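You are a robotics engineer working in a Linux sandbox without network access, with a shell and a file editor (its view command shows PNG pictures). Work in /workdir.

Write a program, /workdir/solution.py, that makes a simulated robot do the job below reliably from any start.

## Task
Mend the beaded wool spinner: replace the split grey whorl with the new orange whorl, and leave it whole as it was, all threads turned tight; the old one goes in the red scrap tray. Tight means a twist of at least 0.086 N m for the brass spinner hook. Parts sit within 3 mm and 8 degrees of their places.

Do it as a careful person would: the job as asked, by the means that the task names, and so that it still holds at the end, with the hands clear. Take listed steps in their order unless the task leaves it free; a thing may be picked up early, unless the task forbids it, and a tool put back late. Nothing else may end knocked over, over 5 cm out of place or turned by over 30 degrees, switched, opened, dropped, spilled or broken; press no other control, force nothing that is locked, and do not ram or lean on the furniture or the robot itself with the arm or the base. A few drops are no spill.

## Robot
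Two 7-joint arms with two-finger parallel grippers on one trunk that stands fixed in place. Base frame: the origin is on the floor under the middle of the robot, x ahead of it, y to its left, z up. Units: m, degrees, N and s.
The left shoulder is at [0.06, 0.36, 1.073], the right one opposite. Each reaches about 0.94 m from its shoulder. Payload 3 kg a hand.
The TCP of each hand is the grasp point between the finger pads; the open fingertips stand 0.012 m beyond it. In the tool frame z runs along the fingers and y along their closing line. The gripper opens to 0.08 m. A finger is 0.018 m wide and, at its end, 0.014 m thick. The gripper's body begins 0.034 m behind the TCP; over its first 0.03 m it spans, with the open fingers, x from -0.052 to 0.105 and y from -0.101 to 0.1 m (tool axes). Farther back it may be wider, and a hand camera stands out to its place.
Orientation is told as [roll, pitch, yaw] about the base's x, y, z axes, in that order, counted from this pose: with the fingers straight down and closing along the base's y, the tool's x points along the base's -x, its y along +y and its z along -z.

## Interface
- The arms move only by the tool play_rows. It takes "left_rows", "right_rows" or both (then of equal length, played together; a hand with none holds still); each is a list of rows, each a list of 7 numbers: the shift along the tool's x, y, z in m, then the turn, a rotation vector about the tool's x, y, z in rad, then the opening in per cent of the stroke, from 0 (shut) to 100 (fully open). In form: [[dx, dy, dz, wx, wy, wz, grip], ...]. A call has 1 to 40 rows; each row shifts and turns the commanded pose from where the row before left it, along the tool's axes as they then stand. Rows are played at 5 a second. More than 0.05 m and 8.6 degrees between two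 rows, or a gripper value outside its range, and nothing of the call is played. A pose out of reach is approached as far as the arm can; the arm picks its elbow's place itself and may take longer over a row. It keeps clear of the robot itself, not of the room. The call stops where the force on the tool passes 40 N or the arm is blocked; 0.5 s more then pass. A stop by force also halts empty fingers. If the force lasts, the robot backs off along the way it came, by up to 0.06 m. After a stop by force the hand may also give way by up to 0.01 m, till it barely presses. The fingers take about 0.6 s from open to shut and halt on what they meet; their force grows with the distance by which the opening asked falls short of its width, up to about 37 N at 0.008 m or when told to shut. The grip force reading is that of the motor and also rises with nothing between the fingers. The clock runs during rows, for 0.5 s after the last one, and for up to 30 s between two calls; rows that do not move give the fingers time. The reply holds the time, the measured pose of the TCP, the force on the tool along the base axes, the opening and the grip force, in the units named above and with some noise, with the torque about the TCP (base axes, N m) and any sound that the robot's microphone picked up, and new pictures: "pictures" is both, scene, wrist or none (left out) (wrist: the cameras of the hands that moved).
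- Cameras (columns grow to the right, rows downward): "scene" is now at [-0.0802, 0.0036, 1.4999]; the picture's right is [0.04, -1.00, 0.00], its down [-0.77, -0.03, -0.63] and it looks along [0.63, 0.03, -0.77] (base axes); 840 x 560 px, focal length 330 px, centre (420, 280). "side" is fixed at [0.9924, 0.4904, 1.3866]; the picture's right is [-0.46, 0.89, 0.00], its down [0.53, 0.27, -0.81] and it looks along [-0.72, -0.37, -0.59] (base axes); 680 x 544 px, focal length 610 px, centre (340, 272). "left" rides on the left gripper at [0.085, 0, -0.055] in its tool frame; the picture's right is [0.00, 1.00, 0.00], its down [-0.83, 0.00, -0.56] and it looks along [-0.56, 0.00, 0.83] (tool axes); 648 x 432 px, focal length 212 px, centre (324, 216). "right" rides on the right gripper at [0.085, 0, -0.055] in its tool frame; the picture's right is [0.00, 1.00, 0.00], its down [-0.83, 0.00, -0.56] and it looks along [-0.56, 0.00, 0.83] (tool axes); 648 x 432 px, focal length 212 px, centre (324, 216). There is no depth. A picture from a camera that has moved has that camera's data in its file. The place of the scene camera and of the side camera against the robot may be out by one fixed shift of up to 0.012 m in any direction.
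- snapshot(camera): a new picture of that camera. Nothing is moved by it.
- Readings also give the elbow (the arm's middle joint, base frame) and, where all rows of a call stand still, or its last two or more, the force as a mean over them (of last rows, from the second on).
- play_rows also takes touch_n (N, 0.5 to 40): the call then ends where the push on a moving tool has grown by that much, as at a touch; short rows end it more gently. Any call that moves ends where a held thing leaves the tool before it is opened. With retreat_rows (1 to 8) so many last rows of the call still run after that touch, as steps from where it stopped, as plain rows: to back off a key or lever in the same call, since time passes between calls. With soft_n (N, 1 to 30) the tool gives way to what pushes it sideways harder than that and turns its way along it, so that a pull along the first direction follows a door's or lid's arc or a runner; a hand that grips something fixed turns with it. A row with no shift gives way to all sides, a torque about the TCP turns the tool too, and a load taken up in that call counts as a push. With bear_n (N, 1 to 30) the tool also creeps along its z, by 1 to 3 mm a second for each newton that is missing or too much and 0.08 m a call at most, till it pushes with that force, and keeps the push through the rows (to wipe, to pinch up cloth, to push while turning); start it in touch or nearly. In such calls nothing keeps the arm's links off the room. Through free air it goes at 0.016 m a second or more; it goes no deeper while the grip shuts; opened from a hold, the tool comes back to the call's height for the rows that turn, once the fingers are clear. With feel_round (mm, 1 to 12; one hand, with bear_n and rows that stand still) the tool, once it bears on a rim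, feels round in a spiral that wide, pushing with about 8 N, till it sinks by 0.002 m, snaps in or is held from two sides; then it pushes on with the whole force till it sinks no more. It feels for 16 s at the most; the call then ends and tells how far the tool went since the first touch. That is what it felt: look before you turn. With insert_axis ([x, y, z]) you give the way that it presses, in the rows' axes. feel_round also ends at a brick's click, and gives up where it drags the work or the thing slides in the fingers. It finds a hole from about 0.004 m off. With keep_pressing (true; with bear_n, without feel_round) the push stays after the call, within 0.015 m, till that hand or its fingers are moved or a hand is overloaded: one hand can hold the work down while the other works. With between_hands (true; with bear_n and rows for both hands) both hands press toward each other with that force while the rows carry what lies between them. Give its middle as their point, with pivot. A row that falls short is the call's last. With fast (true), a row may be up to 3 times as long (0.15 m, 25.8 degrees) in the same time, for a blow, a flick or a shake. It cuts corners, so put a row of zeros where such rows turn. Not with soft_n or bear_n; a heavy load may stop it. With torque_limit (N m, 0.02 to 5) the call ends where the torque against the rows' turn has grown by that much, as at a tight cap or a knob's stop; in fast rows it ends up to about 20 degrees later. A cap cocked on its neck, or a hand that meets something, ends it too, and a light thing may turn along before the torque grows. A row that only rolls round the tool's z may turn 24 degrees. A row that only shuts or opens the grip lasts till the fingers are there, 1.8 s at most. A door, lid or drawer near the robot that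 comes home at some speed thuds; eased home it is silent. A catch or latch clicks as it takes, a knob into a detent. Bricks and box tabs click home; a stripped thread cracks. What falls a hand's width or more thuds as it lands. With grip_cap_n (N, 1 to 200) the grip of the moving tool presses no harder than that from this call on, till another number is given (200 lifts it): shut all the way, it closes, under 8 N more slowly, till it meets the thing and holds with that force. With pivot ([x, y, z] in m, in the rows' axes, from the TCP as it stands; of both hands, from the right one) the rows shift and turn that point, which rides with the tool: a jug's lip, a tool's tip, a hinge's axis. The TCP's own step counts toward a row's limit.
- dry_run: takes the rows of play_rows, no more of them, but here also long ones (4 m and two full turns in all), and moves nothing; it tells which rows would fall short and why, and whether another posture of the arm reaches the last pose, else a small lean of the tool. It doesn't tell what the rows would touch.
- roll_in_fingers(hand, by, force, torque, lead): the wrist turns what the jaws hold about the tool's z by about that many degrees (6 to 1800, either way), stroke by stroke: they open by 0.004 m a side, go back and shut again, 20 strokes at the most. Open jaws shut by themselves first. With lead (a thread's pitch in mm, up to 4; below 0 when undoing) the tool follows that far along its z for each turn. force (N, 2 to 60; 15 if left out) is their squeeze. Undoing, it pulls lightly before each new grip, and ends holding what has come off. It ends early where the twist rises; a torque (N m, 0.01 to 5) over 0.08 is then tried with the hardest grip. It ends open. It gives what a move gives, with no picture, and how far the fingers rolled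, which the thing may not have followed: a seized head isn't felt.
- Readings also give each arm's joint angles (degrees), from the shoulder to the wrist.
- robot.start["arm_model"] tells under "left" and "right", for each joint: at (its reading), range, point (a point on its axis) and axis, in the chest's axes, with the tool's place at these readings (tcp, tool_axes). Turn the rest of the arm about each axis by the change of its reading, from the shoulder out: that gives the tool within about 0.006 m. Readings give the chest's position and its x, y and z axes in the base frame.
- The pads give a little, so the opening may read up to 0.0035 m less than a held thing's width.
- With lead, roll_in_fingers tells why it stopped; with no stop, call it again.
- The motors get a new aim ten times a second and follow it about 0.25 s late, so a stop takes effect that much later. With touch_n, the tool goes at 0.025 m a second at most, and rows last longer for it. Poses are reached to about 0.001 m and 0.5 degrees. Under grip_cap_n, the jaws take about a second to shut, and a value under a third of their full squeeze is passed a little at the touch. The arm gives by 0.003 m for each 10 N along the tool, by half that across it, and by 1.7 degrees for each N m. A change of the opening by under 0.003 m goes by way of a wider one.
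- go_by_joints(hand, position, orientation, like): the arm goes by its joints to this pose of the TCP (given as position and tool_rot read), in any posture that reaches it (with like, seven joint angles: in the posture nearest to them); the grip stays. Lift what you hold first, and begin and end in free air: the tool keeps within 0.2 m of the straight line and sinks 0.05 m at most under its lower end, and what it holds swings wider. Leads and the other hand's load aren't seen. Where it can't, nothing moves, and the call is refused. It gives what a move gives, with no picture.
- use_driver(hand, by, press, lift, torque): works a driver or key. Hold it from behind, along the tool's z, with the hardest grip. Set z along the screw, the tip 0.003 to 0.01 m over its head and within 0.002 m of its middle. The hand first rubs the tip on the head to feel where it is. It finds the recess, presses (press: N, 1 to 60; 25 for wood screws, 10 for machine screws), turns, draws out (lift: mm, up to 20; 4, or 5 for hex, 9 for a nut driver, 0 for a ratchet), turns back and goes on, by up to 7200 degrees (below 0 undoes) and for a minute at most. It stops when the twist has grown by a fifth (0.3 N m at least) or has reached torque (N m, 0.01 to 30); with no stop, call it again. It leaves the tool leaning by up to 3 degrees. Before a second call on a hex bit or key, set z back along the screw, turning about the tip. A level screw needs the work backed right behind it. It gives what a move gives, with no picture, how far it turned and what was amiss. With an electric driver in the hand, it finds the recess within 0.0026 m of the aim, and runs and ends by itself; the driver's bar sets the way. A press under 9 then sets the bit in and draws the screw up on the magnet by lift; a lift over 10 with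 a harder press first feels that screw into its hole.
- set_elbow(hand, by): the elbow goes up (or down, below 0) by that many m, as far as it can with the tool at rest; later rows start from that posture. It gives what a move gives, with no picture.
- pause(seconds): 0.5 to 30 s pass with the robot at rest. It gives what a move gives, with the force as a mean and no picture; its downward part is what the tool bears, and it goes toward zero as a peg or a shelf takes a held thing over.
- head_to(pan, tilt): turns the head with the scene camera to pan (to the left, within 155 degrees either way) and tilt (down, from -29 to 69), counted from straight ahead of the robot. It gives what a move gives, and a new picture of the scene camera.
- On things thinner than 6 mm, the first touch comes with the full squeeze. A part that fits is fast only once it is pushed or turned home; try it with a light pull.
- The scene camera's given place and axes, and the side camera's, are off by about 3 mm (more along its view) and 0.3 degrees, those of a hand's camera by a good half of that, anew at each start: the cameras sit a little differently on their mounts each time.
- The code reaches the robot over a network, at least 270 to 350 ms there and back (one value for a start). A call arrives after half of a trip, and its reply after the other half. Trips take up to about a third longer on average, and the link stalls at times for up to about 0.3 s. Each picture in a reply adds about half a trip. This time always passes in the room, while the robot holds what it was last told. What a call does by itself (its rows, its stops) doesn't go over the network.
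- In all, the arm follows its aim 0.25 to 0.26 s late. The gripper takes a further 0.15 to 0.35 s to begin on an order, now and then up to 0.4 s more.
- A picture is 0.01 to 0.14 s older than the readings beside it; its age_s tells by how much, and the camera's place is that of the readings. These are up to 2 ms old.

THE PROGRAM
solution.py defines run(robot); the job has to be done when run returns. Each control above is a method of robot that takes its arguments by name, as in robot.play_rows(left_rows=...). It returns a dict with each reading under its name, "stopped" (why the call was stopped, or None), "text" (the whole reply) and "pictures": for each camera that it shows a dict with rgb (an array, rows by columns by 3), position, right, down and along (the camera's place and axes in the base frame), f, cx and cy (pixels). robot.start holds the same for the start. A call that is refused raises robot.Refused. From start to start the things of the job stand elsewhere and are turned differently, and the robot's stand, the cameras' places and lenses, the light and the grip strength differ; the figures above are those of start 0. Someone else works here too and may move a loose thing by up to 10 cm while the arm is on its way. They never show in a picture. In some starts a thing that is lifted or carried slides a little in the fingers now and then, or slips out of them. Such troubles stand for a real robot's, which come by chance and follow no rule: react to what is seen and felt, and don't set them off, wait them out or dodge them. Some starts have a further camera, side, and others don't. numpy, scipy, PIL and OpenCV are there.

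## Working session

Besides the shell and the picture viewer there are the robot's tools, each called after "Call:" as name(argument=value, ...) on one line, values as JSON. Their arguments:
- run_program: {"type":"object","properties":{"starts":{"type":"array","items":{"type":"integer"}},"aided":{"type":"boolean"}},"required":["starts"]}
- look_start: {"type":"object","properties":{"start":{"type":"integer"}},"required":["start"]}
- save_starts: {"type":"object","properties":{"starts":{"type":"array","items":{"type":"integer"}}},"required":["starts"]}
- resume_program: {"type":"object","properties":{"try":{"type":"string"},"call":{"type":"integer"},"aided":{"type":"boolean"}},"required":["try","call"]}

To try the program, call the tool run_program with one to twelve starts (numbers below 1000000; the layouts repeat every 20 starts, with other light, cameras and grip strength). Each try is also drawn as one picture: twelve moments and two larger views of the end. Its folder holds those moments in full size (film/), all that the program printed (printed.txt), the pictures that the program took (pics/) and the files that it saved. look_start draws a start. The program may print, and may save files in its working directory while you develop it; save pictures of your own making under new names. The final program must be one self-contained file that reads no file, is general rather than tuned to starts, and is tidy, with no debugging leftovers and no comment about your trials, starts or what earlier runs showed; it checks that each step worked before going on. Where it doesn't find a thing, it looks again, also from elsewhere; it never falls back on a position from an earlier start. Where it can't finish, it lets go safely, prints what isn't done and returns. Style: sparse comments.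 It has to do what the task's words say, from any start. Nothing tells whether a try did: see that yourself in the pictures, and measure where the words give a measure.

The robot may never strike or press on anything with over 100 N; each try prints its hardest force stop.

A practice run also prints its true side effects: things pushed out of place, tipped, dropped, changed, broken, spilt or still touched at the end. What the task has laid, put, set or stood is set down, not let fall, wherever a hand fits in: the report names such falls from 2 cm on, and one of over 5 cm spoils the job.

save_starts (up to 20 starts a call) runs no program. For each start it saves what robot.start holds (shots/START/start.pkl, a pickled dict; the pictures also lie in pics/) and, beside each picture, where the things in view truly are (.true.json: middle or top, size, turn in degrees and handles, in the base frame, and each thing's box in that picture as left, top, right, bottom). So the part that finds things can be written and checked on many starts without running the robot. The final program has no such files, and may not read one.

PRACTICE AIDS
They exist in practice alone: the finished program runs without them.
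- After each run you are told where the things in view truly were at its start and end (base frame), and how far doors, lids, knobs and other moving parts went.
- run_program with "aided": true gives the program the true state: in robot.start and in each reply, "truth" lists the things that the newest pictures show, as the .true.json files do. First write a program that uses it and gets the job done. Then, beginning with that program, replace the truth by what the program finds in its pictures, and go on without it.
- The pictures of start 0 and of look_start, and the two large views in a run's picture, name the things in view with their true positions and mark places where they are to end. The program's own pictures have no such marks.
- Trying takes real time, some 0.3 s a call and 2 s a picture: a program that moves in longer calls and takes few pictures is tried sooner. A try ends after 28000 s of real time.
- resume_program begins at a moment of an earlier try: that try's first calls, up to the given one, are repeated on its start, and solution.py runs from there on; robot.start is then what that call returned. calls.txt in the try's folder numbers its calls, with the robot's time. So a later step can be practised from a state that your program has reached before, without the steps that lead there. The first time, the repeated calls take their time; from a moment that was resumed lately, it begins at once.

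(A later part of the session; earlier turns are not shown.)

```bash
cd /workdir; head -c 29000 dev/p3.py
```

```text
class Job:
    def __init__(self, robot):
        self.robot = robot
        self.readings = dict(robot.start)
        self.worker, self.holder = (Arm(robot, self.readings, side) for side in ('left', 'right'))
        self.main = self.collar = None
        self.stack = ['grey', 'purple', 'pink', 'hook']
        self.loose = {}
        self.tray = None
        self.free_spots, self.rim, self.bumps = [], [], []
        self.held = self.grasp = None
        self.hold = self.rest_posture = None

    # Moving

    def go(self, goal, yaw=None, pitch=None, **options):
        stopped = self.worker.move(goal, yaw, pitch, **options)
        self.check_hold()
        if stopped:
            raise Mishap(f'the hand was stopped ({stopped})')

    def touch(self, goal, force, step):
        """Move the working hand until it meets something; tells whether it did."""
        stopped = self.worker.move(goal, step=step, touch_n=force)
        self.check_hold()
        return bool(stopped)

    def check_hold(self):
        if self.held and self.worker.width < RADIUS[self.held]:
            self.held = None
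            raise Mishap('it is no longer in the fingers')

    def way_out(self, position, axes):
        """Two points: back along the fingers up to the collar's level, then straight up till clear of the spindle."""
        bend = position + axes[:, 2] * max(self.collar[2] - position[2], 0) / axes[2, 2]
        return bend, bend + max(self.collar[2] + HOVER - bend[2], 0) * UP

    def rise(self):
        arm = self.worker
        if self.collar is not None:
            for point in self.way_out(arm.aim, arm.aim_axes):
                if point[2] > arm.aim[2] + 3 * MM:
                    self.go(point, step=0.025)

    def travel(self, goal, yaw, pitch=0.0):
        """Go over everything to a pose."""
        arm, (bend, entry) = self.worker, self.way_out(goal, hand_axes(yaw, pitch))
        self.rise()
        if max(abs(pitch), abs(arm.pitch)) > 5 and abs(yaw - arm.yaw) > 30:
            self.go(arm.pulled_in(self.collar + HOVER * UP), pitch=0)
            self.go(arm.aim, yaw)
        try:
            self.go(entry, yaw, pitch)
            for point in (bend, goal) if span(bend - goal) > MM else (goal,):
                if point[2] < arm.aim[2] - 0.1 * MM:
                    self.go(point, touch_n=8)
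        except FellShort:
            self.bumps.append(bend)
            raise

    def work_with(self, arm):
        if arm is not self.worker:
            self.rise()
            self.go(self.worker.rest_place(), 0, 0)
            self.worker, self.holder = arm, self.worker

    def obstacles(self, leave_out):
        column = [(z, 0.005) for z in np.arange(MAT, SEAT['pin'] - 0.004, 0.004)]
        column += [(MAT, 0.026), (MAT + 0.017, 0.021), (MAT + 0.033, 0.016), (-0.004, 0.01)]
        balls = [(*self.collar + z * UP, radius) for z, radius in column]
        balls += [(*point, 0.003) for point in self.rim + self.bumps]
        parts = {name: Pose(self.collar + SEAT[name] * UP, UP) for name in self.stack} | self.loose
        for name, pose in parts.items():
            if name in leave_out:
                continue
            ring = [(RADIUS[name] - 0.009) * heading(angle) for angle in range(0, 360, 20)]
            wire = [z * UP for z in (0.008, 0.016, 0.022)] if name == 'hook' else []
            balls += [(*pose.centre + point @ across(pose.axis), 0.009) for point in ring + wire]
        if self.tray and 'tray' not in leave_out:
            centre, turn = self.tray
            balls += [(*centre + 0.043 * heading(side) + along * heading(side + 90) + 0.008 * UP, 0.003)
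                      for side in turn + np.arange(0, 360, 90) for along in np.linspace(-0.043, 0.043, 14)]
        return np.array(balls)

    def plan(self, point, holds, opening, leave_out, yaws=np.arange(0, 360, 10)):
        """The yaw and pitch that bring a point of the hand to a place with the most room, and that room.

        Holds tells for each allowed pitch which point of the hand that is."""
        arm, balls = self.worker, self.obstacles(leave_out)
        low, high = arm.yaw_range(point)
        yaws = [yaw for yaw in low + (yaws - low) % 360 if yaw < high]
        tip = self.collar + SEAT['pin'] * UP
        choices = []
        for pitch, offset in holds.items():
            for yaw in yaws:
                axes = hand_axes(yaw, pitch)
                position = point - axes @ offset
                entry = self.way_out(position, axes)[1]
                sweep = span(entry - FLANGE * axes[:, 2] - self.collar)
                if max(arm.overreach(position, axes), arm.overreach(entry, axes)) > 0 or (pitch and sweep > WORK_RADIUS):
                    continue
                wrist = arm.wrist(position, axes)
                room = min(hand_clearance(position, axes, opening, balls),
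                           max(wrist[2] - tip[2] - 0.048, span(wrist - tip) - 0.12))
                merit = min(room, 0.011) + 0.05 * min(room, 0.03) - 3e-4 * abs(pitch) - 4e-6 * abs(yaw - arm.yaw)
                choices.append((room > 0.003, merit, yaw, pitch, room))
        return max(choices)[2:] if choices else (None, None, -1.0)

    # Looking

    def find_spindle(self):
        views = [View(picture) for picture in self.readings['pictures'].values()]
        bead = find_beads(views)
        for pan, ahead, yaw in ((0, 0.4, 0), (30, 0.55, 60), (-30, 0.55, -60)):
            if bead is not None:
                break
            for arm in (self.worker, self.holder):
                arm.move([ahead, arm.sign * 0.25, 1.2], yaw, 0)
                views.append(arm.look())
            views.append(View(self.worker.call('head_to', pan=pan, tilt=45)['pictures']['scene']))
            bead = find_beads(views)
        if bead is None:
            raise Unfinished('the spinner was not found')
        self.collar = bead - SEAT['purple'] * UP
        far = [arm.overreach(bead + 0.03 * UP, DOWN) for arm in (self.worker, self.holder)]
        if far[0] > max(far[1], -0.02):
            self.worker, self.holder = self.holder, self.worker
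        self.main = self.worker
        self.holder.move(self.holder.rest_place(), 0, 0)

    def calibrate(self):
        """Measure the spindle from all round; that also shows how the camera sits on the hand."""
        arm, model = self.worker, stack_model(self.stack)
        outward = bearing(self.collar - arm.shoulder)
        self.travel(self.collar + 0.13 * UP, outward + arm.sign * 50)
        views = []
        for turn, pitch in ((50, 0), (0, -20), (-30, 0), (-90, 22), (-90, -20), (-120, 0), (-185, 0)):
            goal, yaw = self.collar + 0.088 * UP, outward + arm.sign * turn
            if arm.overreach(goal, hand_axes(yaw, pitch)) < 0.005:
                self.go(goal, yaw, pitch)
                views.append(arm.look())
        pose = Pose(self.collar, UP)
        for _ in range(2):
            matches = [view.match(model, pose, 40) for view in views]
            good = [(view, shift) for view, (shift, scores) in zip(views, matches) if scores.mean() > 0.35]
            if len(good) < 4:
                raise Mishap('the spinner is not where it was seen')
            pose, share, arm.fix = fit(*zip(*good), model, pose, (0.02, 0.02, 0.02, 0.01), calibrate=True)
        if share < 0.35:
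            raise Mishap('the spinner is not seen clearly')
        self.collar = pose.centre
        self.note_mat(views)

    def note_mat(self, views):
        """Take the mat's colour as this camera's reference."""
        ring = self.collar + MAT * UP + lathe([(45, 0), (55, 0), (65, 0)])[None]
        colours = np.vstack([view.sample(view.rgb, ring)[0] for view in views])
        self.worker.mat_colour = commonest(colours[colours.min(1) > 0])

    def survey(self, turn=0, shift=np.zeros(3)):
        """Look down on the board from three sides, and note the loose parts, the tray and the free spots."""
        arm = self.worker
        low, high = arm.yaw_range(self.collar + shift)
        views = []
        for yaw in sorted(turn + np.linspace(low + 50, high - 50, 3), reverse=bool(arm.yaw > (low + high) / 2)):
            self.travel(arm.pulled_in(self.collar + shift + 0.16 * UP - 0.045 * heading(yaw)), yaw)
            if arm.mat_colour is None:
                self.note_mat([arm.look()])
            views.append(arm.look())
        seen = {name: self.spot(views, name) for name in PARTS if name not in self.stack and name != self.held}
        seen = {name: pose for name, pose in seen.items() if pose}
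        self.loose.update(seen)
        trays = [tray_pose(view, view.on_level(pixel, self.collar[2] + MAT + TRAY_HEIGHT / 2), 12)
                 for view in views for pixel, _ in view.blobs('tray', 400)[:2]]
        trays = [tray for tray in trays if tray[2] > 0.4 and span(tray[0] - self.collar) < 0.45]
        if trays:
            self.tray = max(trays, key=lambda tray: tray[2])[:2]
        self.map_mat(views)
        return seen

    def spot(self, views, name):
        """Where at least two views show a part lying: on the table, or on the spindle's whorl."""
        levels = [(MAT + HALF, 0.028, 0.5)]
        if self.stack and name not in WHORLS:
            levels.append((3 * HALF, ON_PIN, 0.032))
        best, best_score = None, 0
        for view, (height, nearest, farthest) in product(views, levels):
            for pixel, area in view.blobs(name, 12)[:25]:
                pose = Pose(view.on_level(pixel, self.collar[2] + height), UP)
                size = area / max(cv2.contourArea(view.hull(pose.centre + SHAPE[name])), 1)
                if nearest < span(pose.centre - self.collar) < farthest and 0.3 < size < 1.8:
                    scores = {other: other.match([(name, SHAPE[name])], pose, 9)[1][0] for other in views}
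                    agreeing = [other for other in views if scores[other] > 0.4]
                    if len(agreeing) > 1 and sum(scores.values()) > best_score:
                        pose = measure(agreeing, name, pose, (0.005, 0.005, 0.005, 0.003), reach=9)
                        if span(pose.centre - self.collar) > nearest:
                            best, best_score = pose, sum(scores.values())
        return best

    def map_mat(self, views):
        cell = 0.002
        steps = np.arange(-0.2, 0.2, cell)
        grid = self.collar + np.stack([*np.meshgrid(steps, steps), np.full((len(steps),) * 2, MAT)], -1)
        bare = np.uint8(np.max([view.sample(np.float32(cv2.medianBlur(view.mask('mat'), 3)), grid) for view in views], 0) > 0.5)
        _, patches = cv2.connectedComponents(bare, connectivity=4)
        near = patches[(span(grid - self.collar) < 0.07) & (bare > 0)]
        mat = patches == np.bincount(near, minlength=2)[1:].argmax() + 1
        middle, sides, turn = cv2.minAreaRect(np.float32(grid[mat][:, :2]))
        if abs(np.prod(sides) / MAT_AREA - 1) < 0.05:
            corners = cv2.boxPoints((middle, (sides[0] + 0.006, sides[1] + 0.006), turn))
            self.rim = [np.append(point, grid[0, 0, 2]) for i in range(4) for point in np.linspace(corners[i - 1], corners[i], 60)]
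        room = cell * cv2.distanceTransform(np.uint8(mat), cv2.DIST_L2, 5)
        merit = np.minimum(room - 0.008, span(grid - self.collar) - 0.068)[::3, ::3].ravel()
        order = np.argsort(-merit)[:np.sum(merit > 0.006)]
        self.free_spots = [spot for spot in grid[::3, ::3].reshape(-1, 3)[order] if self.main.overreach(spot, DOWN) < 0]

    def sight(self, name, yaw=None, pitch=0.0):
        """Measure the pin or the spindle's top part from two sides; None where it is not there."""
        arm = self.worker
        low, high = arm.yaw_range(self.collar)
        yaw = np.clip(arm.yaw if yaw is None else yaw, low, high)
        views = []
        for turn, lean in ((yaw + (80 if yaw < (low + high) / 2 else -80), 0.0), (yaw, pitch)):
            self.travel(self.collar + HOVER * UP + (0.02 if self.held else -0.01) * heading(turn), turn, lean)
            views.append(arm.look())
            self.check_grasp(views[-1])
        expected = Pose(self.collar + SEAT[name] * UP, UP)
        if name == 'pin':
            pose = measure(views, name, agreed(views, name, expected), (0.02, 0.02, 0.0003, 0.01), reach=5)
        else:
            pose = measure(views, name, expected, (0.02, 0.02, 0.005, 0.01), reach=40)
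        if pose is None or not 0 < pose.centre[2] - self.collar[2] < SEAT['pin'] + 0.012:
            return None
        # The shaft can lean a little in its foot; anything more is a shift of the board, if the foot bears that out.
        off = (pose.centre - self.collar) * LEVEL
        collar = self.collar + off * max(1 - 0.003 / max(span(off), 1e-6), 0)
        foot, share, _ = fit(views, np.zeros((2, 2)), [('foot', FOOT)], Pose(collar + MAT * UP, UP), (0.005, 0.005, 0.0002, 0.001))
        if share > 0.42:
            self.collar = collar + (foot.centre - collar) * LEVEL
        elif span(off) < ON_PIN:
            self.collar = collar
        return pose if span(pose.centre - self.collar) < ON_PIN else None

    def find(self, name):
        """Look for a part where it ought to be, then from other sides, on the spindle and on the table."""
        def on_spindle(yaw=None):
            pose = self.sight(name, yaw)
            if pose:
                self.stack.append(name)
                self.loose.pop(name, None)
            return pose

        def lying(turn=0, shift=np.zeros(3)):
            return self.survey(turn, shift).get(name)

        low, high = self.worker.yaw_range(self.collar)
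        last = (self.loose[name].centre - self.collar) * LEVEL if name in self.loose else np.zeros(3)
        looks = [lying, on_spindle, partial(lying, 40, last), partial(on_spindle, low + 20), partial(lying, -40),
                 partial(on_spindle, high - 20), *(partial(lying, 0, 0.14 * heading(side)) for side in range(0, 360, 90))]
        if name in self.stack:
            self.stack.remove(name)
            looks.insert(0, on_spindle)
        for look in looks:
            pose = look()
            if pose:
                return pose
        raise Unfinished(f'the {TITLE[name]} was not found')

    # Handling

    def close_on(self, name, pose):
        arm = self.worker
        arm.jaws(0)
        if name in BEADS and abs(arm.width + 0.001 - 2 * HALF) < 0.002:
            # Caught by its flat ends, a bead counts as lying.
            pose = Pose(pose.centre, arm.axes[:, 0])
        elif abs(arm.width + 0.001 - 2 * RADIUS[name]) > 0.004:
            raise Mishap('the fingers did not close on it')
        self.note_grasp(name, pose)

    def note_grasp(self, name, pose):
        view = self.worker.look()
        if name not in WHORLS:
            pose = measure([view], name, pose, (0.003, 0.003, 0.0002, 0.003)) or pose
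        self.held, self.grasp, self.bumps = name, self.in_hand(pose), []
        self.loose.pop(name, None)
        if name in WHORLS:
            self.check_grasp(view)

    def in_hand(self, pose):
        arm = self.worker
        return Pose((pose.centre - arm.position) @ arm.axes * [1, 0, 1], unit(pose.axis @ arm.axes * [1, 0, 1]))

    def check_grasp(self, view):
        """Note it where the held part has slid or turned in the fingers."""
        if not self.held:
            return
        arm, whorl = self.worker, self.held in WHORLS
        pose = Pose(arm.position + arm.axes @ self.grasp.centre, arm.axes @ self.grasp.axis)
        seen = held_whorl(view, pose, arm.axes[:, 1]) if whorl else measure([view], self.held, pose, [0.003] * 4, reach=25)
        if seen:
            centre, axis = self.in_hand(seen)
            slide = centre - self.grasp.centre
            share = 1 if np.linalg.norm(slide) > 0.0025 else 0.5 * whorl
            self.grasp = Pose(self.grasp.centre + share * slide, axis if whorl else self.grasp.axis)

    def draw_off(self, name, pose):
        """Lift the top part off the spindle."""
        arm = self.worker
        arm.jaws(2 * RADIUS[name] + 0.014)
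        goal = pose.centre + DEPTH * UP
        self.travel(goal + 0.002 * UP, arm.yaw)
        arm.settle(goal)
        self.close_on(name, pose)
        if self.touch(arm.aim + (self.collar[2] + SEAT['pin'] + 0.012 - pose.centre[2]) * UP, 8, 0.004):
            self.let_go()
            raise Mishap('it does not come off the pin')
        self.stack.remove(name)

    def plan_grip(self, name, pose):
        """Yaw, pitch, opening and the part's place in the hand, or None where there is no room.

        A fallen part is taken across its axis with the hand aslant, so that it can be stood up."""
        anywhere, upright = np.arange(0, 360, 10), pose.axis[2] > 0.9
        if upright:
            ways = [([0], anywhere)] * (name == 'hook')
        else:
            ways = [([pitch], np.array([bearing(pose.axis) + 180 * (pitch < 0)])) for pitch in (HIGHEST, LOWEST, 30, -18, 15)]
        ways.append(([0, -6, -12, -18, 10, 20, 30, HIGHEST] + [-25, LOWEST] * (name not in WHORLS), anywhere))
        for play, higher, least in ((0.014, 0, 0.003), (0.008, 0, 0.001), (0.008, 0.003, 0.001)):
            opening = 2 * RADIUS[name] + play
            for pitches, yaws in ways:
                holds = {pitch: low_grip(pitch, (HALF if upright else RADIUS[name]) - higher) for pitch in pitches}
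                yaw, pitch, room = self.plan(pose.centre, holds, opening, [name], yaws)
                if room > least:
                    return yaw, pitch, opening, holds[pitch]
        return None

    def close_in(self, name, pose, offset, distance, views):
        """Measure the part again, and bring the hand up to that distance from it."""
        arm = self.worker
        views.append(arm.look())
        pose = measure(views, 'bore' if name in WHORLS else name, pose, (0.01, 0.01, 0.004, 0.003), reach=14)
        if pose is None:
            raise Mishap('it is no longer where it was seen')
        if distance and self.touch(pose.centre - arm.aim_axes @ (offset + distance * UP), 6, 0.04):
            self.bumps += [arm.position + arm.axes @ [0, side * (arm.opening / 2 + 0.007), 0.012] for side in (-1, 1)]
            raise Mishap('the hand met something on the way')
        return pose

    def pick_up(self, name, pose):
        """Take a part from the table, measuring it on the way in."""
        views = []
        for _ in range(3):
            way = self.plan_grip(name, pose)
            if way is None:
                self.work_with(self.holder)
                way, self.bumps, views = self.plan_grip(name, pose), [], []
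                if way is None:
                    raise Mishap('there is no room for the hand')
                self.survey()
            arm, (yaw, pitch, opening, offset) = self.worker, way
            self.travel(pose.centre - hand_axes(yaw, pitch) @ (offset + 0.11 * UP), yaw, pitch)
            arm.jaws(opening)
            pose = self.close_in(name, pose, offset, 0.03, views)
            pose = self.close_in(name, pose, offset, 0, views)
            expected, pose = pose.axis, Pose(pose.centre, UP if name in WHORLS else lie_of(views, name, pose.centre))
            if abs(pose.axis @ expected) > 0.95:
                break
        pose = self.close_in(name, pose, offset, 0.003, views)
        pose = self.close_in(name, pose, offset, 0, views)
        arm.settle(pose.centre - arm.aim_axes @ offset)
        self.close_on(name, pose)
        self.go(arm.aim + 0.006 * UP, step=0.003)

    def level_pitch(self):
        """The hand's pitch at which the held part is upright."""
        return float(np.degrees(np.arctan2(self.grasp.axis[0], -self.grasp.axis[2])))

    def let_go(self, gap=0.01):
        self.held = None
        self.worker.jaws(min(self.worker.width + gap, 0.08))

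    def set_down(self, centre, gap=0.01):
        """Lower the held part from just over its place until it rests, and let go."""
        arm = self.worker
        goal = centre - arm.aim_axes @ self.grasp.centre
        if not self.touch(goal + 0.008 * UP, 3, 0.01):
            arm.settle(goal + 0.008 * UP, MM)
            if not self.touch(arm.aim - 0.025 * UP, 2, 0.0008):
                raise Mishap('there is nothing under it')
        if arm.position[2] > goal[2] + 0.008:
            raise Mishap('something is in the way')
        self.loose[self.held] = Pose(centre, UP)
        self.let_go(gap)
        self.go(arm.aim - 0.02 * arm.aim_axes[:, 2], step=0.008)

    def park(self):
        """Stand the held part on a free spot of the mat."""
        arm, name = self.worker, self.held
        pitch = float(np.clip(self.level_pitch(), LOWEST, HIGHEST))
        for least in (0.007, 0.003):
            for spot in self.free_spots[::3]:
                centre = spot + HALF * UP
                yaw, _, room = self.plan(centre, {pitch: self.grasp.centre}, 2 * RADIUS[name] + 0.01, [name])
                if room > least:
                    self.travel(centre - hand_axes(yaw, pitch) @ (self.grasp.centre + 0.06 * UP), yaw, pitch)
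                    view = arm.look()
                    self.check_grasp(view)
                    if view.sample(np.float32(view.mask('mat')), spot + lathe([(4, 0), (12, 0)])[None]).mean() > 0.6:
                        return self.set_down(centre)
                    break
            self.survey()
        raise Mishap('there is no free spot for it')

    def tray_plan(self):
        """The hand's yaw and pitch at the tray, and whether the fingers go in, toward two of its corners."""
        centre, turn = self.tray
        arguments = centre, {self.level_pitch() + lean: self.grasp.centre for lean in (0, -6, 6, -12, 12)}, 0.062, ['tray']
        for slack in (0, -6, 6):
            yaw, pitch, room = self.plan(*arguments, turn + slack + np.arange(45, 360, 90))
            if room > 0.005:
                return yaw, pitch, True
        yaw, pitch, room = self.plan(centre + 0.014 * UP, *arguments[1:])
        if room < 0.002:
            raise Unfinished('there is no room for the hand at the tray')
        return yaw, pitch, False

    def scrap(self):
        """Lay the held whorl in the tray."""
        arm = self.worker
        for survey_turn in (0, 0, 40, 40, -40, -40):
            if self.tray is None:
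                self.survey(survey_turn)
                continue
            (centre, turn), (yaw, pitch, fits) = self.tray, self.tray_plan()
            for distance in (0.13, 0.05):
                self.travel(centre - hand_axes(yaw, pitch) @ (self.grasp.centre + distance * UP), yaw, pitch)
                view = arm.look()
                self.check_grasp(view)
                seen, seen_turn, score = tray_pose(view, centre, 60)
                self.tray = (seen, seen_turn) if score > 0.35 else None
                if not self.tray or span(seen - centre) > 0.008 or abs(wrap(4 * (seen_turn - turn))) > 4 * 10:
                    break
                if distance > 0.1:
                    centre, turn, yaw = seen, seen_turn, yaw + wrap(4 * (seen_turn - turn)) / 4
            else:
                if fits:
                    return self.set_down(centre, gap=0.008)
                self.touch(centre + 0.0255 * UP - arm.aim_axes @ self.grasp.centre * LEVEL, 2, 0.002)
                self.loose[self.held] = Pose(centre, UP)
                return self.let_go()
        raise Mishap('the tray was not found')

    def find_pin(self):
        arm = self.worker
        pitch = self.level_pitch()
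        low, high = arm.yaw_range(self.collar)
        yaw = min(np.arange(low, high, 10), key=lambda yaw: abs(yaw - arm.yaw) + 1e5 * max(
            arm.overreach(self.collar + HOVER * UP + 0.02 * heading(yaw), hand_axes(yaw, pitch)) + 0.01, 0))
        pin = self.sight('pin', yaw, pitch)
        if pin is None:
            raise Mishap('the pin is not seen')
        self.go(arm.aim, pitch=self.level_pitch())
        return pin.centre

    def peck(self, tip, depth):
        """Lower the held part gently over the pin; tells how far under its tip the part's foot got."""
        arm = self.worker
        foot = self.grasp.centre - HALF * self.grasp.axis
        goal = tip + 0.002 * UP - arm.aim_axes @ foot
        self.touch(goal + MM * UP, 3, 0.01)
        arm.settle(goal, 0.4 * MM)
        self.touch(arm.aim - (depth + 0.002) * UP, 2.5, 0.0005)
        return tip[2] - (arm.position + arm.axes @ foot)[2]

    def thread_on(self):
        """Put the held part over the pin and take it down to its seat."""
        arm, name = self.worker, self.held
        for _ in range(2):
            tip = self.find_pin()
            for offset in SEARCH:
                if self.peck(tip + hand_axes(arm.yaw) @ offset, 0.007) > 0.004:
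                    seat = self.collar[2] + SEAT[name] - (arm.axes @ self.grasp.centre)[2]
                    self.touch(arm.aim + (seat + 0.003 - arm.aim[2]) * UP, 5, 0.003)
                    self.touch(arm.aim - 0.01 * UP, 3, 0.0008)
                    self.let_go()
                    self.stack.append(name)
                    return
                self.go(arm.aim + 0.003 * UP)
        self.park()
        raise Mishap('it does not go over the pin')

    def bring(self, name, put, arrived):
        """Take a part from wherever it is and put it somewhere, until it is seen to be there."""
        for _ in range(6):
            if not self.held:
                self.work_with(self.main)
                pose = self.find(name)
                if arrived(name, pose):
                    return
                take = self.pick_up if name in self.loose else self.unscrew if name == 'hook' else self.draw_off
                take(name, pose)
            if abs(self.level_pitch()) > LEAN.get(name, 20) or self.worker is not self.main:
                self.park()
            else:
                put()
        raise Mishap('it does not stay where it is put')

    def recover(self):
        """Free both hands of the spindle."""
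        arm = self.worker
        if not self.held and arm.opening < HOOK_OPENING:
            arm.jaws(min(max(arm.width + 0.01, HOOK_OPENING), 0.08))
        if self.rest_posture is not None:
            self.rise()
            self.withdraw_holder()

    def is_off(self, name, pose):
        return name not in self.stack and pose.centre[2] < self.collar[2]

    def is_scrapped(self, name, pose):
        return name in self.loose and self.tray is not None and span(pose.centre - self.tray[0]) < 0.021

    def is_seated(self, name, pose):
        return name in self.stack and abs(pose.centre[2] - self.collar[2] - SEAT[name]) < 0.002

    # Steadying the shaft and turning the hook

    def holder_yaw(self):
        return bearing(self.collar - self.holder.shoulder) + self.holder.sign * (180 - 38)

    def steady(self, by_collar):
        """Grip the shaft from the side: by its collar against a firm twist, or lower down, out of the way."""
        arm, yaw = self.holder, self.holder_yaw()
        height, pitch, width = (-0.011, 96, 0.0185) if by_collar else (-0.033, 90, 0.0078)
        self.hold = goal = self.collar + height * UP
        arm.jaws(0.04)
        if self.rest_posture is None:
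            self.rest_posture = list(self.readings[arm.side + '_joint angles'])
            arm.swing(self.collar + 0.2 * heading(yaw) + 0.09 * UP, yaw, 90, SIDE_POSTURE)
            arm.move(goal + 0.05 * heading(yaw), yaw, pitch, step=0.03)
        if arm.move(goal, yaw, pitch, step=0.01, touch_n=8):
            raise Mishap('the steadying hand met something')
        arm.settle(goal)
        arm.jaws(0)
        if abs(arm.width - width) > 0.005:
            raise Mishap('the steadying hand missed the shaft')

    def withdraw_holder(self):
        arm = self.holder
        if self.rest_posture is not None:
            arm.jaws(0.04)
            arm.move(arm.aim + 0.05 * heading(arm.yaw), step=0.02)
            arm.move(self.collar + 0.2 * heading(arm.yaw) + 0.09 * UP, pitch=90)
            arm.swing(arm.rest_place(), 0, 0, self.rest_posture)
            self.rest_posture = None

    def stroke(self, centre, start, by, force, **options):
        """Grip the hook anew and turn it along its thread; above 0 undoes it."""
        arm = self.worker
        arm.jaws(HOOK_OPENING)
        if abs(arm.pitch) > 0.3:
            arm.move(centre + DEPTH * UP, pitch=0)
        arm.spin(start - arm.yaw)
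        arm.settle(centre + DEPTH * UP, 0.7 * MM)
        arm.jaws(0, force)
        if abs(arm.width + 0.001 - 2 * RADIUS['hook']) > 0.004:
            raise Mishap('the fingers did not close on it')
        return arm.spin(by, PITCH, **options)

    def reach_hook(self, yaw):
        """Measure the hook and come down round it."""
        self.worker.jaws(HOOK_OPENING)
        pose = self.sight('hook', yaw)
        if pose is None:
            raise Mishap('it is not on the spindle')
        self.travel(pose.centre + (DEPTH + 0.001) * UP, yaw)
        return pose.centre

    def gap(self, centre):
        """How far the hook stands over its 
```

```bash
cd /workdir; tail -c +29001 dev/p3.py
```

```text
seat."""
        return centre[2] - self.collar[2] - SEAT['hook']

    def comes_off(self):
        """Pull lightly on the gripped hook; where its thread holds, let go and put the shaft back down."""
        arm = self.worker
        pressing = max(self.readings[arm.side + '_contact_force'][2], 0)
        if not self.touch(arm.aim + 0.007 * UP, 4 + pressing, 0.001):
            return True
        self.let_go()
        self.holder.settle(self.hold)
        return False

    def unscrew(self, name, pose):
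        arm, middle = self.worker, self.holder_yaw()
        low = arm.yaw_range(self.collar)[0]
        self.travel(self.collar + HOVER * UP, middle)
        if self.gap(pose.centre) < 0.0015:
            self.steady(by_collar=True)
            self.stroke(self.reach_hook(middle - 45), middle - 45, 90, 200, turn=6)
            arm.jaws(HOOK_OPENING)
            arm.spin(-45)
        self.steady(by_collar=False)
        for attempt in range(4):
            centre = self.reach_hook(low)
            if attempt and self.gap(centre) < 0.0015:
                break
            for _ in range(4):
                self.stroke(centre, low, 288, 20)
                centre = centre + 0.8 * PITCH * UP
                if self.gap(centre) > 0.0052:
                    arm.jaws(0)
                    if self.comes_off():
                        self.stack.remove(name)
                        self.note_grasp(name, Pose(arm.position - DEPTH * UP, UP))
                        return self.withdraw_holder()
        raise Mishap('it does not come off')

    def screw_on(self):
        """Start the held hook on the thread and run it down."""
        arm = self.worker
        high = arm.yaw_range(self.collar)[1]
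        self.travel(self.collar + HOVER * UP, self.holder_yaw())
        self.steady(by_collar=False)
        pin = self.sight('pin', high)
        if pin is None:
            raise Mishap('the pin is not seen')
        for offset in SEARCH[1:]:
            self.peck(pin.centre + hand_axes(high) @ offset, 0.005)
            arm.spin(-288, PITCH, turn=8, about=self.grasp.centre, torque_limit=0.1)
            centre = arm.position + arm.axes @ self.grasp.centre
            if not self.comes_off():
                break
            arm.spin(high - arm.yaw)
        else:
            self.recover()
            self.park()
            raise Mishap('it does not take the thread')
        self.stack.append('hook')
        strokes = 3
        for _ in range(4):
            for _ in range(strokes):
                self.stroke(centre, high, -288, 20)
                centre = centre - 0.8 * PITCH * UP
            centre = self.reach_hook(high)
            strokes = min(int((self.gap(centre) - 0.0009) / (0.8 * PITCH)), 3)
            if strokes < 1:
                break

    def tighten(self):
        """Turn the hook until a fresh grip twice meets the full twist at once."""
        arm, middle = self.worker, self.holder_yaw()
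        self.travel(self.collar + HOVER * UP, middle)
        self.steady(by_collar=True)
        centre = self.reach_hook(middle + 45)
        stops = 0
        for _ in range(16):
            stopped = self.stroke(centre, middle + 45, -90, 200, turn=2.4, torque_limit=TIGHT)
            stops = stops + 1 if stopped and 'torque' in stopped else 0
            if stops > 1 and middle + 45 - arm.yaw < 20:
                break
        else:
            raise Mishap('the hook does not get tight')
        self.recover()

    def straighten(self):
        """Stand the shaft upright in its foot, as it was."""
        arm = self.worker
        for _ in range(2):
            pose = self.find('hook')
            if not self.is_seated('hook', pose):
                raise Unfinished('the hook is not on its seat')
            lean = (pose.centre - self.collar) * LEVEL
            if span(lean) < 0.0012:
                break
            arm.jaws(HOOK_OPENING)
            self.travel(pose.centre + (DEPTH + 0.001) * UP, arm.yaw)
            self.stroke(pose.centre, arm.yaw, 0, 10)
            arm.settle(arm.position - lean, 0.4 * MM)
            arm.jaws(HOOK_OPENING)

    # The job

    def locate(self):
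        self.find_spindle()
        self.calibrate()
        self.find('orange')

    def retire(self):
        """Set down what is still held, and take both hands clear."""
        for step in (self.recover, lambda: self.held and self.park(), self.lay_down, self.rise):
            try:
                step()
            except (Mishap, Unfinished, self.robot.Refused) as trouble:
                print(f'While clearing the hands: {trouble}')

    def lay_down(self):
        if self.held:
            self.touch(self.worker.aim - 0.25 * UP, 3, 0.003)
            self.let_go()

    def steps(self):
        def bring(name, put, arrived):
            return lambda: self.bring(name, put, arrived)

        return [('find the spinner and the new whorl', self.locate),
                *[(f'take off the {TITLE[name]}', bring(name, self.park, self.is_off)) for name in ('hook', 'pink', 'purple')],
                ('lay the grey whorl in the tray', bring('grey', self.scrap, self.is_scrapped)),
                *[(f'put on the {TITLE[name]}', bring(name, self.thread_on, self.is_seated)) for name in ('orange', 'purple', 'pink')],
                ('screw on the hook', bring('hook', self.screw_on, self.is_seated)),
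                ('tighten the hook', self.tighten),
                ('stand the spinner upright', self.straighten),
                ('see that the grey whorl lies in the tray', bring('grey', self.scrap, self.is_scrapped))]

    def attempt(self, title, step):
        for tried in range(TRIES):
            try:
                if tried:
                    self.recover()
                return step()
            except (Mishap, self.robot.Refused) as mishap:
                print(f'Could not {title}: {mishap}. Trying again.')
        raise Unfinished(f'could not {title}')


def run(robot):
    job = Job(robot)
    to_do = job.steps()
    try:
        while to_do:
            job.attempt(*to_do[0])
            to_do.pop(0)
    except (Mishap, Unfinished, robot.Refused) as trouble:
        print(f'Stopped: {trouble}. Not done: {"; ".join(title for title, _ in to_do)}.')
    else:
        print('The spinner is mended.')
    finally:
        job.retire()
```

```bash
cd /workdir; cat dev/mk.sh; cat dev/dbg.py; cat dev/sum.sh; sh dev/mk.sh; grep -c inject solution.py; wc -l solution.py
```

```text
#!/bin/sh
cd /workdir; cat dev/p1.py dev/p2.py dev/p3.py > dev/full.py; cat dev/full.py dev/dbg.py $1 > solution.py; python -c "import solution"


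# ---- practice-only tracing
import time as _time, pickle as _pickle, functools as _ft, traceback as _tb
np.set_printoptions(suppress=True, precision=4, linewidth=220)
_S = dict(calls=0, pics=0, truth={}, job=None, t0=_time.time())
_KEY = dict(hook='brass spinner hook', pink='pink spinner bead', purple='purple spinner bead', grey='split grey whorl',
            orange='new orange whorl', tray='red scrap tray', shaft='spinner shaft', board='brown mending board')
import builtins as _b
def print(*a):
    t = ' '.join(map(str, a))
    with open('log.txt', 'a') as f: f.write(t + '\n')
    if t.startswith(('Stopped', 'Traceback', 'The spinner', '\ncalls', 'While')) or 'Error' in t: _b.print(t[-400:])
def _fmt(x):
    if isinstance(x, Pose): return f'P({x.centre} {np.degrees(x.axis[:2]).round(1)})'
    if isinstance(x, str): return x[:18]
    if isinstance(x, float): return f'{x:.4f}'
    if isinstance(x, (tuple, list)) and len(x) < 6: return '(' + ','.join(_fmt(a) for a in x) + ')'
    if callable(x): return getattr(x, '__name__', '?')
    return str(x)[:70]
def _truth(*names):
    return ' '.join(f"[{n} {t['centre']} y{t['yaw']} t{t['tilt']}]" for n in names for t in [_S['truth'].get(_KEY.get(n))] if t)
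class _Tap:
    def __init__(s, r): s._r = r; s.start = r.start; s.Refused = r.Refused
    def __getattr__(s, name):
        def f(**k):
            r = getattr(s._r, name)(**k); _S['calls'] += 1
            if name == 'snapshot':
                _S['pics'] += 1
                j = _S['job']
                if 'truth' in r:
                    new = {t['name']: t for t in r['truth']}
                    for n, full in _KEY.items():
                        if full in new:
                            old = _S.setdefault('seen', {}).get(n); c = np.array(new[full]['centre']); _S['seen'][n] = c
                            if n == j.held:
                                w = j.worker; loc = (c - w.position) @ w.axes - (0.008 * j.grasp.axis if n == 'hook' else 0) - j.grasp.centre
                                if np.abs(loc).max() > 0.0014 or new[full]['tilt'] > 2: print(f"  !! #{_S['calls']} in hand {n} off {(loc*1e3).round(1)} tilt {new[full]['tilt']} pitch {w.pitch:.0f} w {w.width}")
                                _S['seen'][n] = None
                            elif old is not None and np.linalg.norm(c - old) > 0.006: print(f"  !! #{_S['calls']} {n} moved {old} -> {c} tilt {new[full]['tilt']}")
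                    _S['truth'] = new
                if SAVE: _pickle.dump(dict(pictures=r['pictures'], truth=r.get('truth'), fix=j.worker.fix, mat=j.worker.mat_colour, collar=j.collar, held=j.held, grasp=j.grasp and tuple(j.grasp),
                                  readings={a: b for a, b in {**j.readings, **r}.items() if a.startswith(('left_', 'right_'))}), open(f"q{_S['calls']:04d}.pkl", 'wb'))
            if r.get('stopped') and 'torque' not in r['stopped']:
                s_ = 'left' if 'left_rows' in k else 'right'; j = _S['job']; A_ = Rotation.from_euler('xyz', r[s_ + '_tool_rot'], degrees=True).as_matrix() @ DOWN
                print(f"  ## #{_S['calls']} stop {s_} {r['stopped'][:60]} p {r[s_+'_position']} rot {r[s_+'_tool_rot']} F_tool {(np.array(r[s_+'_contact_force']) @ A_).round(1)} M_tool {(np.array(r[s_+'_moment']) @ A_).round(2)} collar_tool {(j.collar - r[s_+'_position']) @ A_} up_tool {A_[2]}")
            x = [l[:130] for l in r['text'].split('\n') if not l.startswith(('left_', 'right_', 'chest', 'head', 'time')) and 'joints allow' not in l and 'stops so far' not in l]
            if name != 'snapshot' and x and not (len(x) == 1 and ('as much as was asked' in x[0] or 'amount asked' in x[0]) and QUIET):
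                print(f"  !! #{_S['calls']} t{r.get('time')} {name} {x}")
            return r
        return f
def _trace(cls, name, before=False):
    g = getattr(cls, name)
    @_ft.wraps(g)
    def f(self, *a, **k):
        if before: print(f"#{_S['calls']} t{self.readings['time']} > {name}({','.join(_fmt(x) for x in a)})")
        if name in CHECKPOINT: _pickle.dump(_state(self), open(f"state{_S['calls']:04d}.pkl", 'wb'))
        r = g(self, *a, **k); w = self.worker
        extra = ''
        if name in ('sight', 'find', 'note_grasp'): extra = _truth(a[0] if a[0] != 'pin' else 'shaft')
        if name == 'sight': extra += f' collar {self.collar[:2]}' + (f' grasp {self.grasp.centre*1e3}' if self.held else '')
        if name == 'note_grasp': extra += f' grasp {self.grasp.centre*1e3} lp {self.level_pitch():.1f} w {w.width}'
        if name == 'survey': extra = str({n: p.centre[:2].round(3).tolist() for n, p in self.loose.items()}) + f' tray {_fmt(self.tray)} spots {len(self.free_spots)}'
        if name == 'calibrate': extra = f'{self.collar} fix {w.fix*1e3} mat {w.mat_colour}'
        if name == 'peck': extra = f'off {((w.position + w.axes @ (self.grasp.centre - HALF*self.grasp.axis) - a[0])*1e3).round(1)} F {self.readings[w.side+"_contact_force"]}'
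        if name == 'stroke': extra = f'yaw {w.yaw:.1f} p {w.position} w {w.width} F {self.readings[w.side+"_contact_force"]} M {self.readings[w.side+"_moment"]}'
        if name == 'comes_off': extra = f'z {w.position[2]} holder {self.holder.position} F {self.readings[w.side+"_contact_force"]}'
        if name == 'steady': extra = f'p {self.holder.position} w {self.holder.width} F {self.readings[self.holder.side+"_contact_force"]}'
        if name == 'survey': r0 = r; print(f"  #{_S['calls']} survey {extra} seen {list(r)}"); return r
        if not before or extra: print(f"  #{_S['calls']} {name}({','.join(_fmt(x) for x in a[:3])}) -> {_fmt(r)} {extra}")
        return r
    setattr(cls, name, f)
def _state(j):
    d = {k: v for k, v in j.__dict__.items() if k not in ('robot', 'readings', 'worker', 'holder', 'main')}
    d['loose'] = {n: tuple(p) for n, p in j.loose.items()}; d['grasp'] = j.grasp and tuple(j.grasp)
    return d, [{k: v for k, v in a.__dict__.items() if k not in ('robot', 'readings')} for a in (j.worker, j.holder)], {k: v for k, v in j.readings.items() if k not in ('pictures', 'truth')}
def _restore(robot, blob):
    d, arms, readings = _pickle.loads(blob)
    robot.start = {**readings, **robot.start}
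    j = Job(robot); j.__dict__.update(d); j.loose = {n: Pose(*p) for n, p in j.loose.items()}; j.grasp = j.grasp and Pose(*j.grasp)
    j.main = j.worker; j.worker.fix = d.get('fix'); j.worker.mat_colour = d.get('mat_colour')
    j.worker.__dict__.update(arms[0]); j.holder.__dict__.update(arms[1]); return j
SAVE, QUIET, RESUME = True, True, None
CHECKPOINT = ('unscrew', 'bring', 'tighten', 'screw_on', 'thread_on')
for _n in ('bring', 'straighten', 'unscrew', 'screw_on', 'tighten', 'park', 'scrap', 'thread_on', 'pick_up', 'draw_off'): _trace(Job, _n, True)
for _n in ('sight', 'survey', 'calibrate', 'note_grasp', 'peck', 'stroke', 'steady', 'comes_off', 'tray_plan', 'plan_grip'): _trace(Job, _n)
_lie = lie_of
def lie_of(views, name, centre):
    a = _lie(views, name, centre); print(f"  #{_S['calls']} lie {name} tilt {np.degrees(np.arccos(a[2])):.0f} az {bearing(a):.0f} {_truth(name)} views {len(views)}"); return a
_init = Job.__init__
def _new_init(self, robot): _init(self, robot); _S['job'] = self
Job.__init__ = _new_init
_run = run
def run(robot):
    try:
        if RESUME: _S['calls'] = RESUME[0]; RESUME[2](_restore(_Tap(robot), RESUME[1]))
        else: _run(_Tap(robot))
    except Exception: print(_tb.format_exc()[-900:])
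    print('\n'.join(_S.get('notes', [])) + '\ncalls', _S['calls'], 'pics', _S['pics'], 'sim', _S['job'].readings['time'], 'real', round(_time.time() - _S['t0']))
#!/bin/sh
for r in runs/$1_*; do echo "== $r $(grep -c '^  #.* peck' $r/log.txt) pecks"; grep -E "Could not|Stopped|While|Trace|FAIL|DROP|heard|out of reach| moved |lie .* tilt [1-9]|lie .* t[1-9][0-9]+\]|plan_grip.*None" $r/log.txt | grep -v "hook moved.*0\.9[0-9]*\] tilt" | cut -c1-${2:-190} | head -${3:-25}; done
0
1344 solution.py
```

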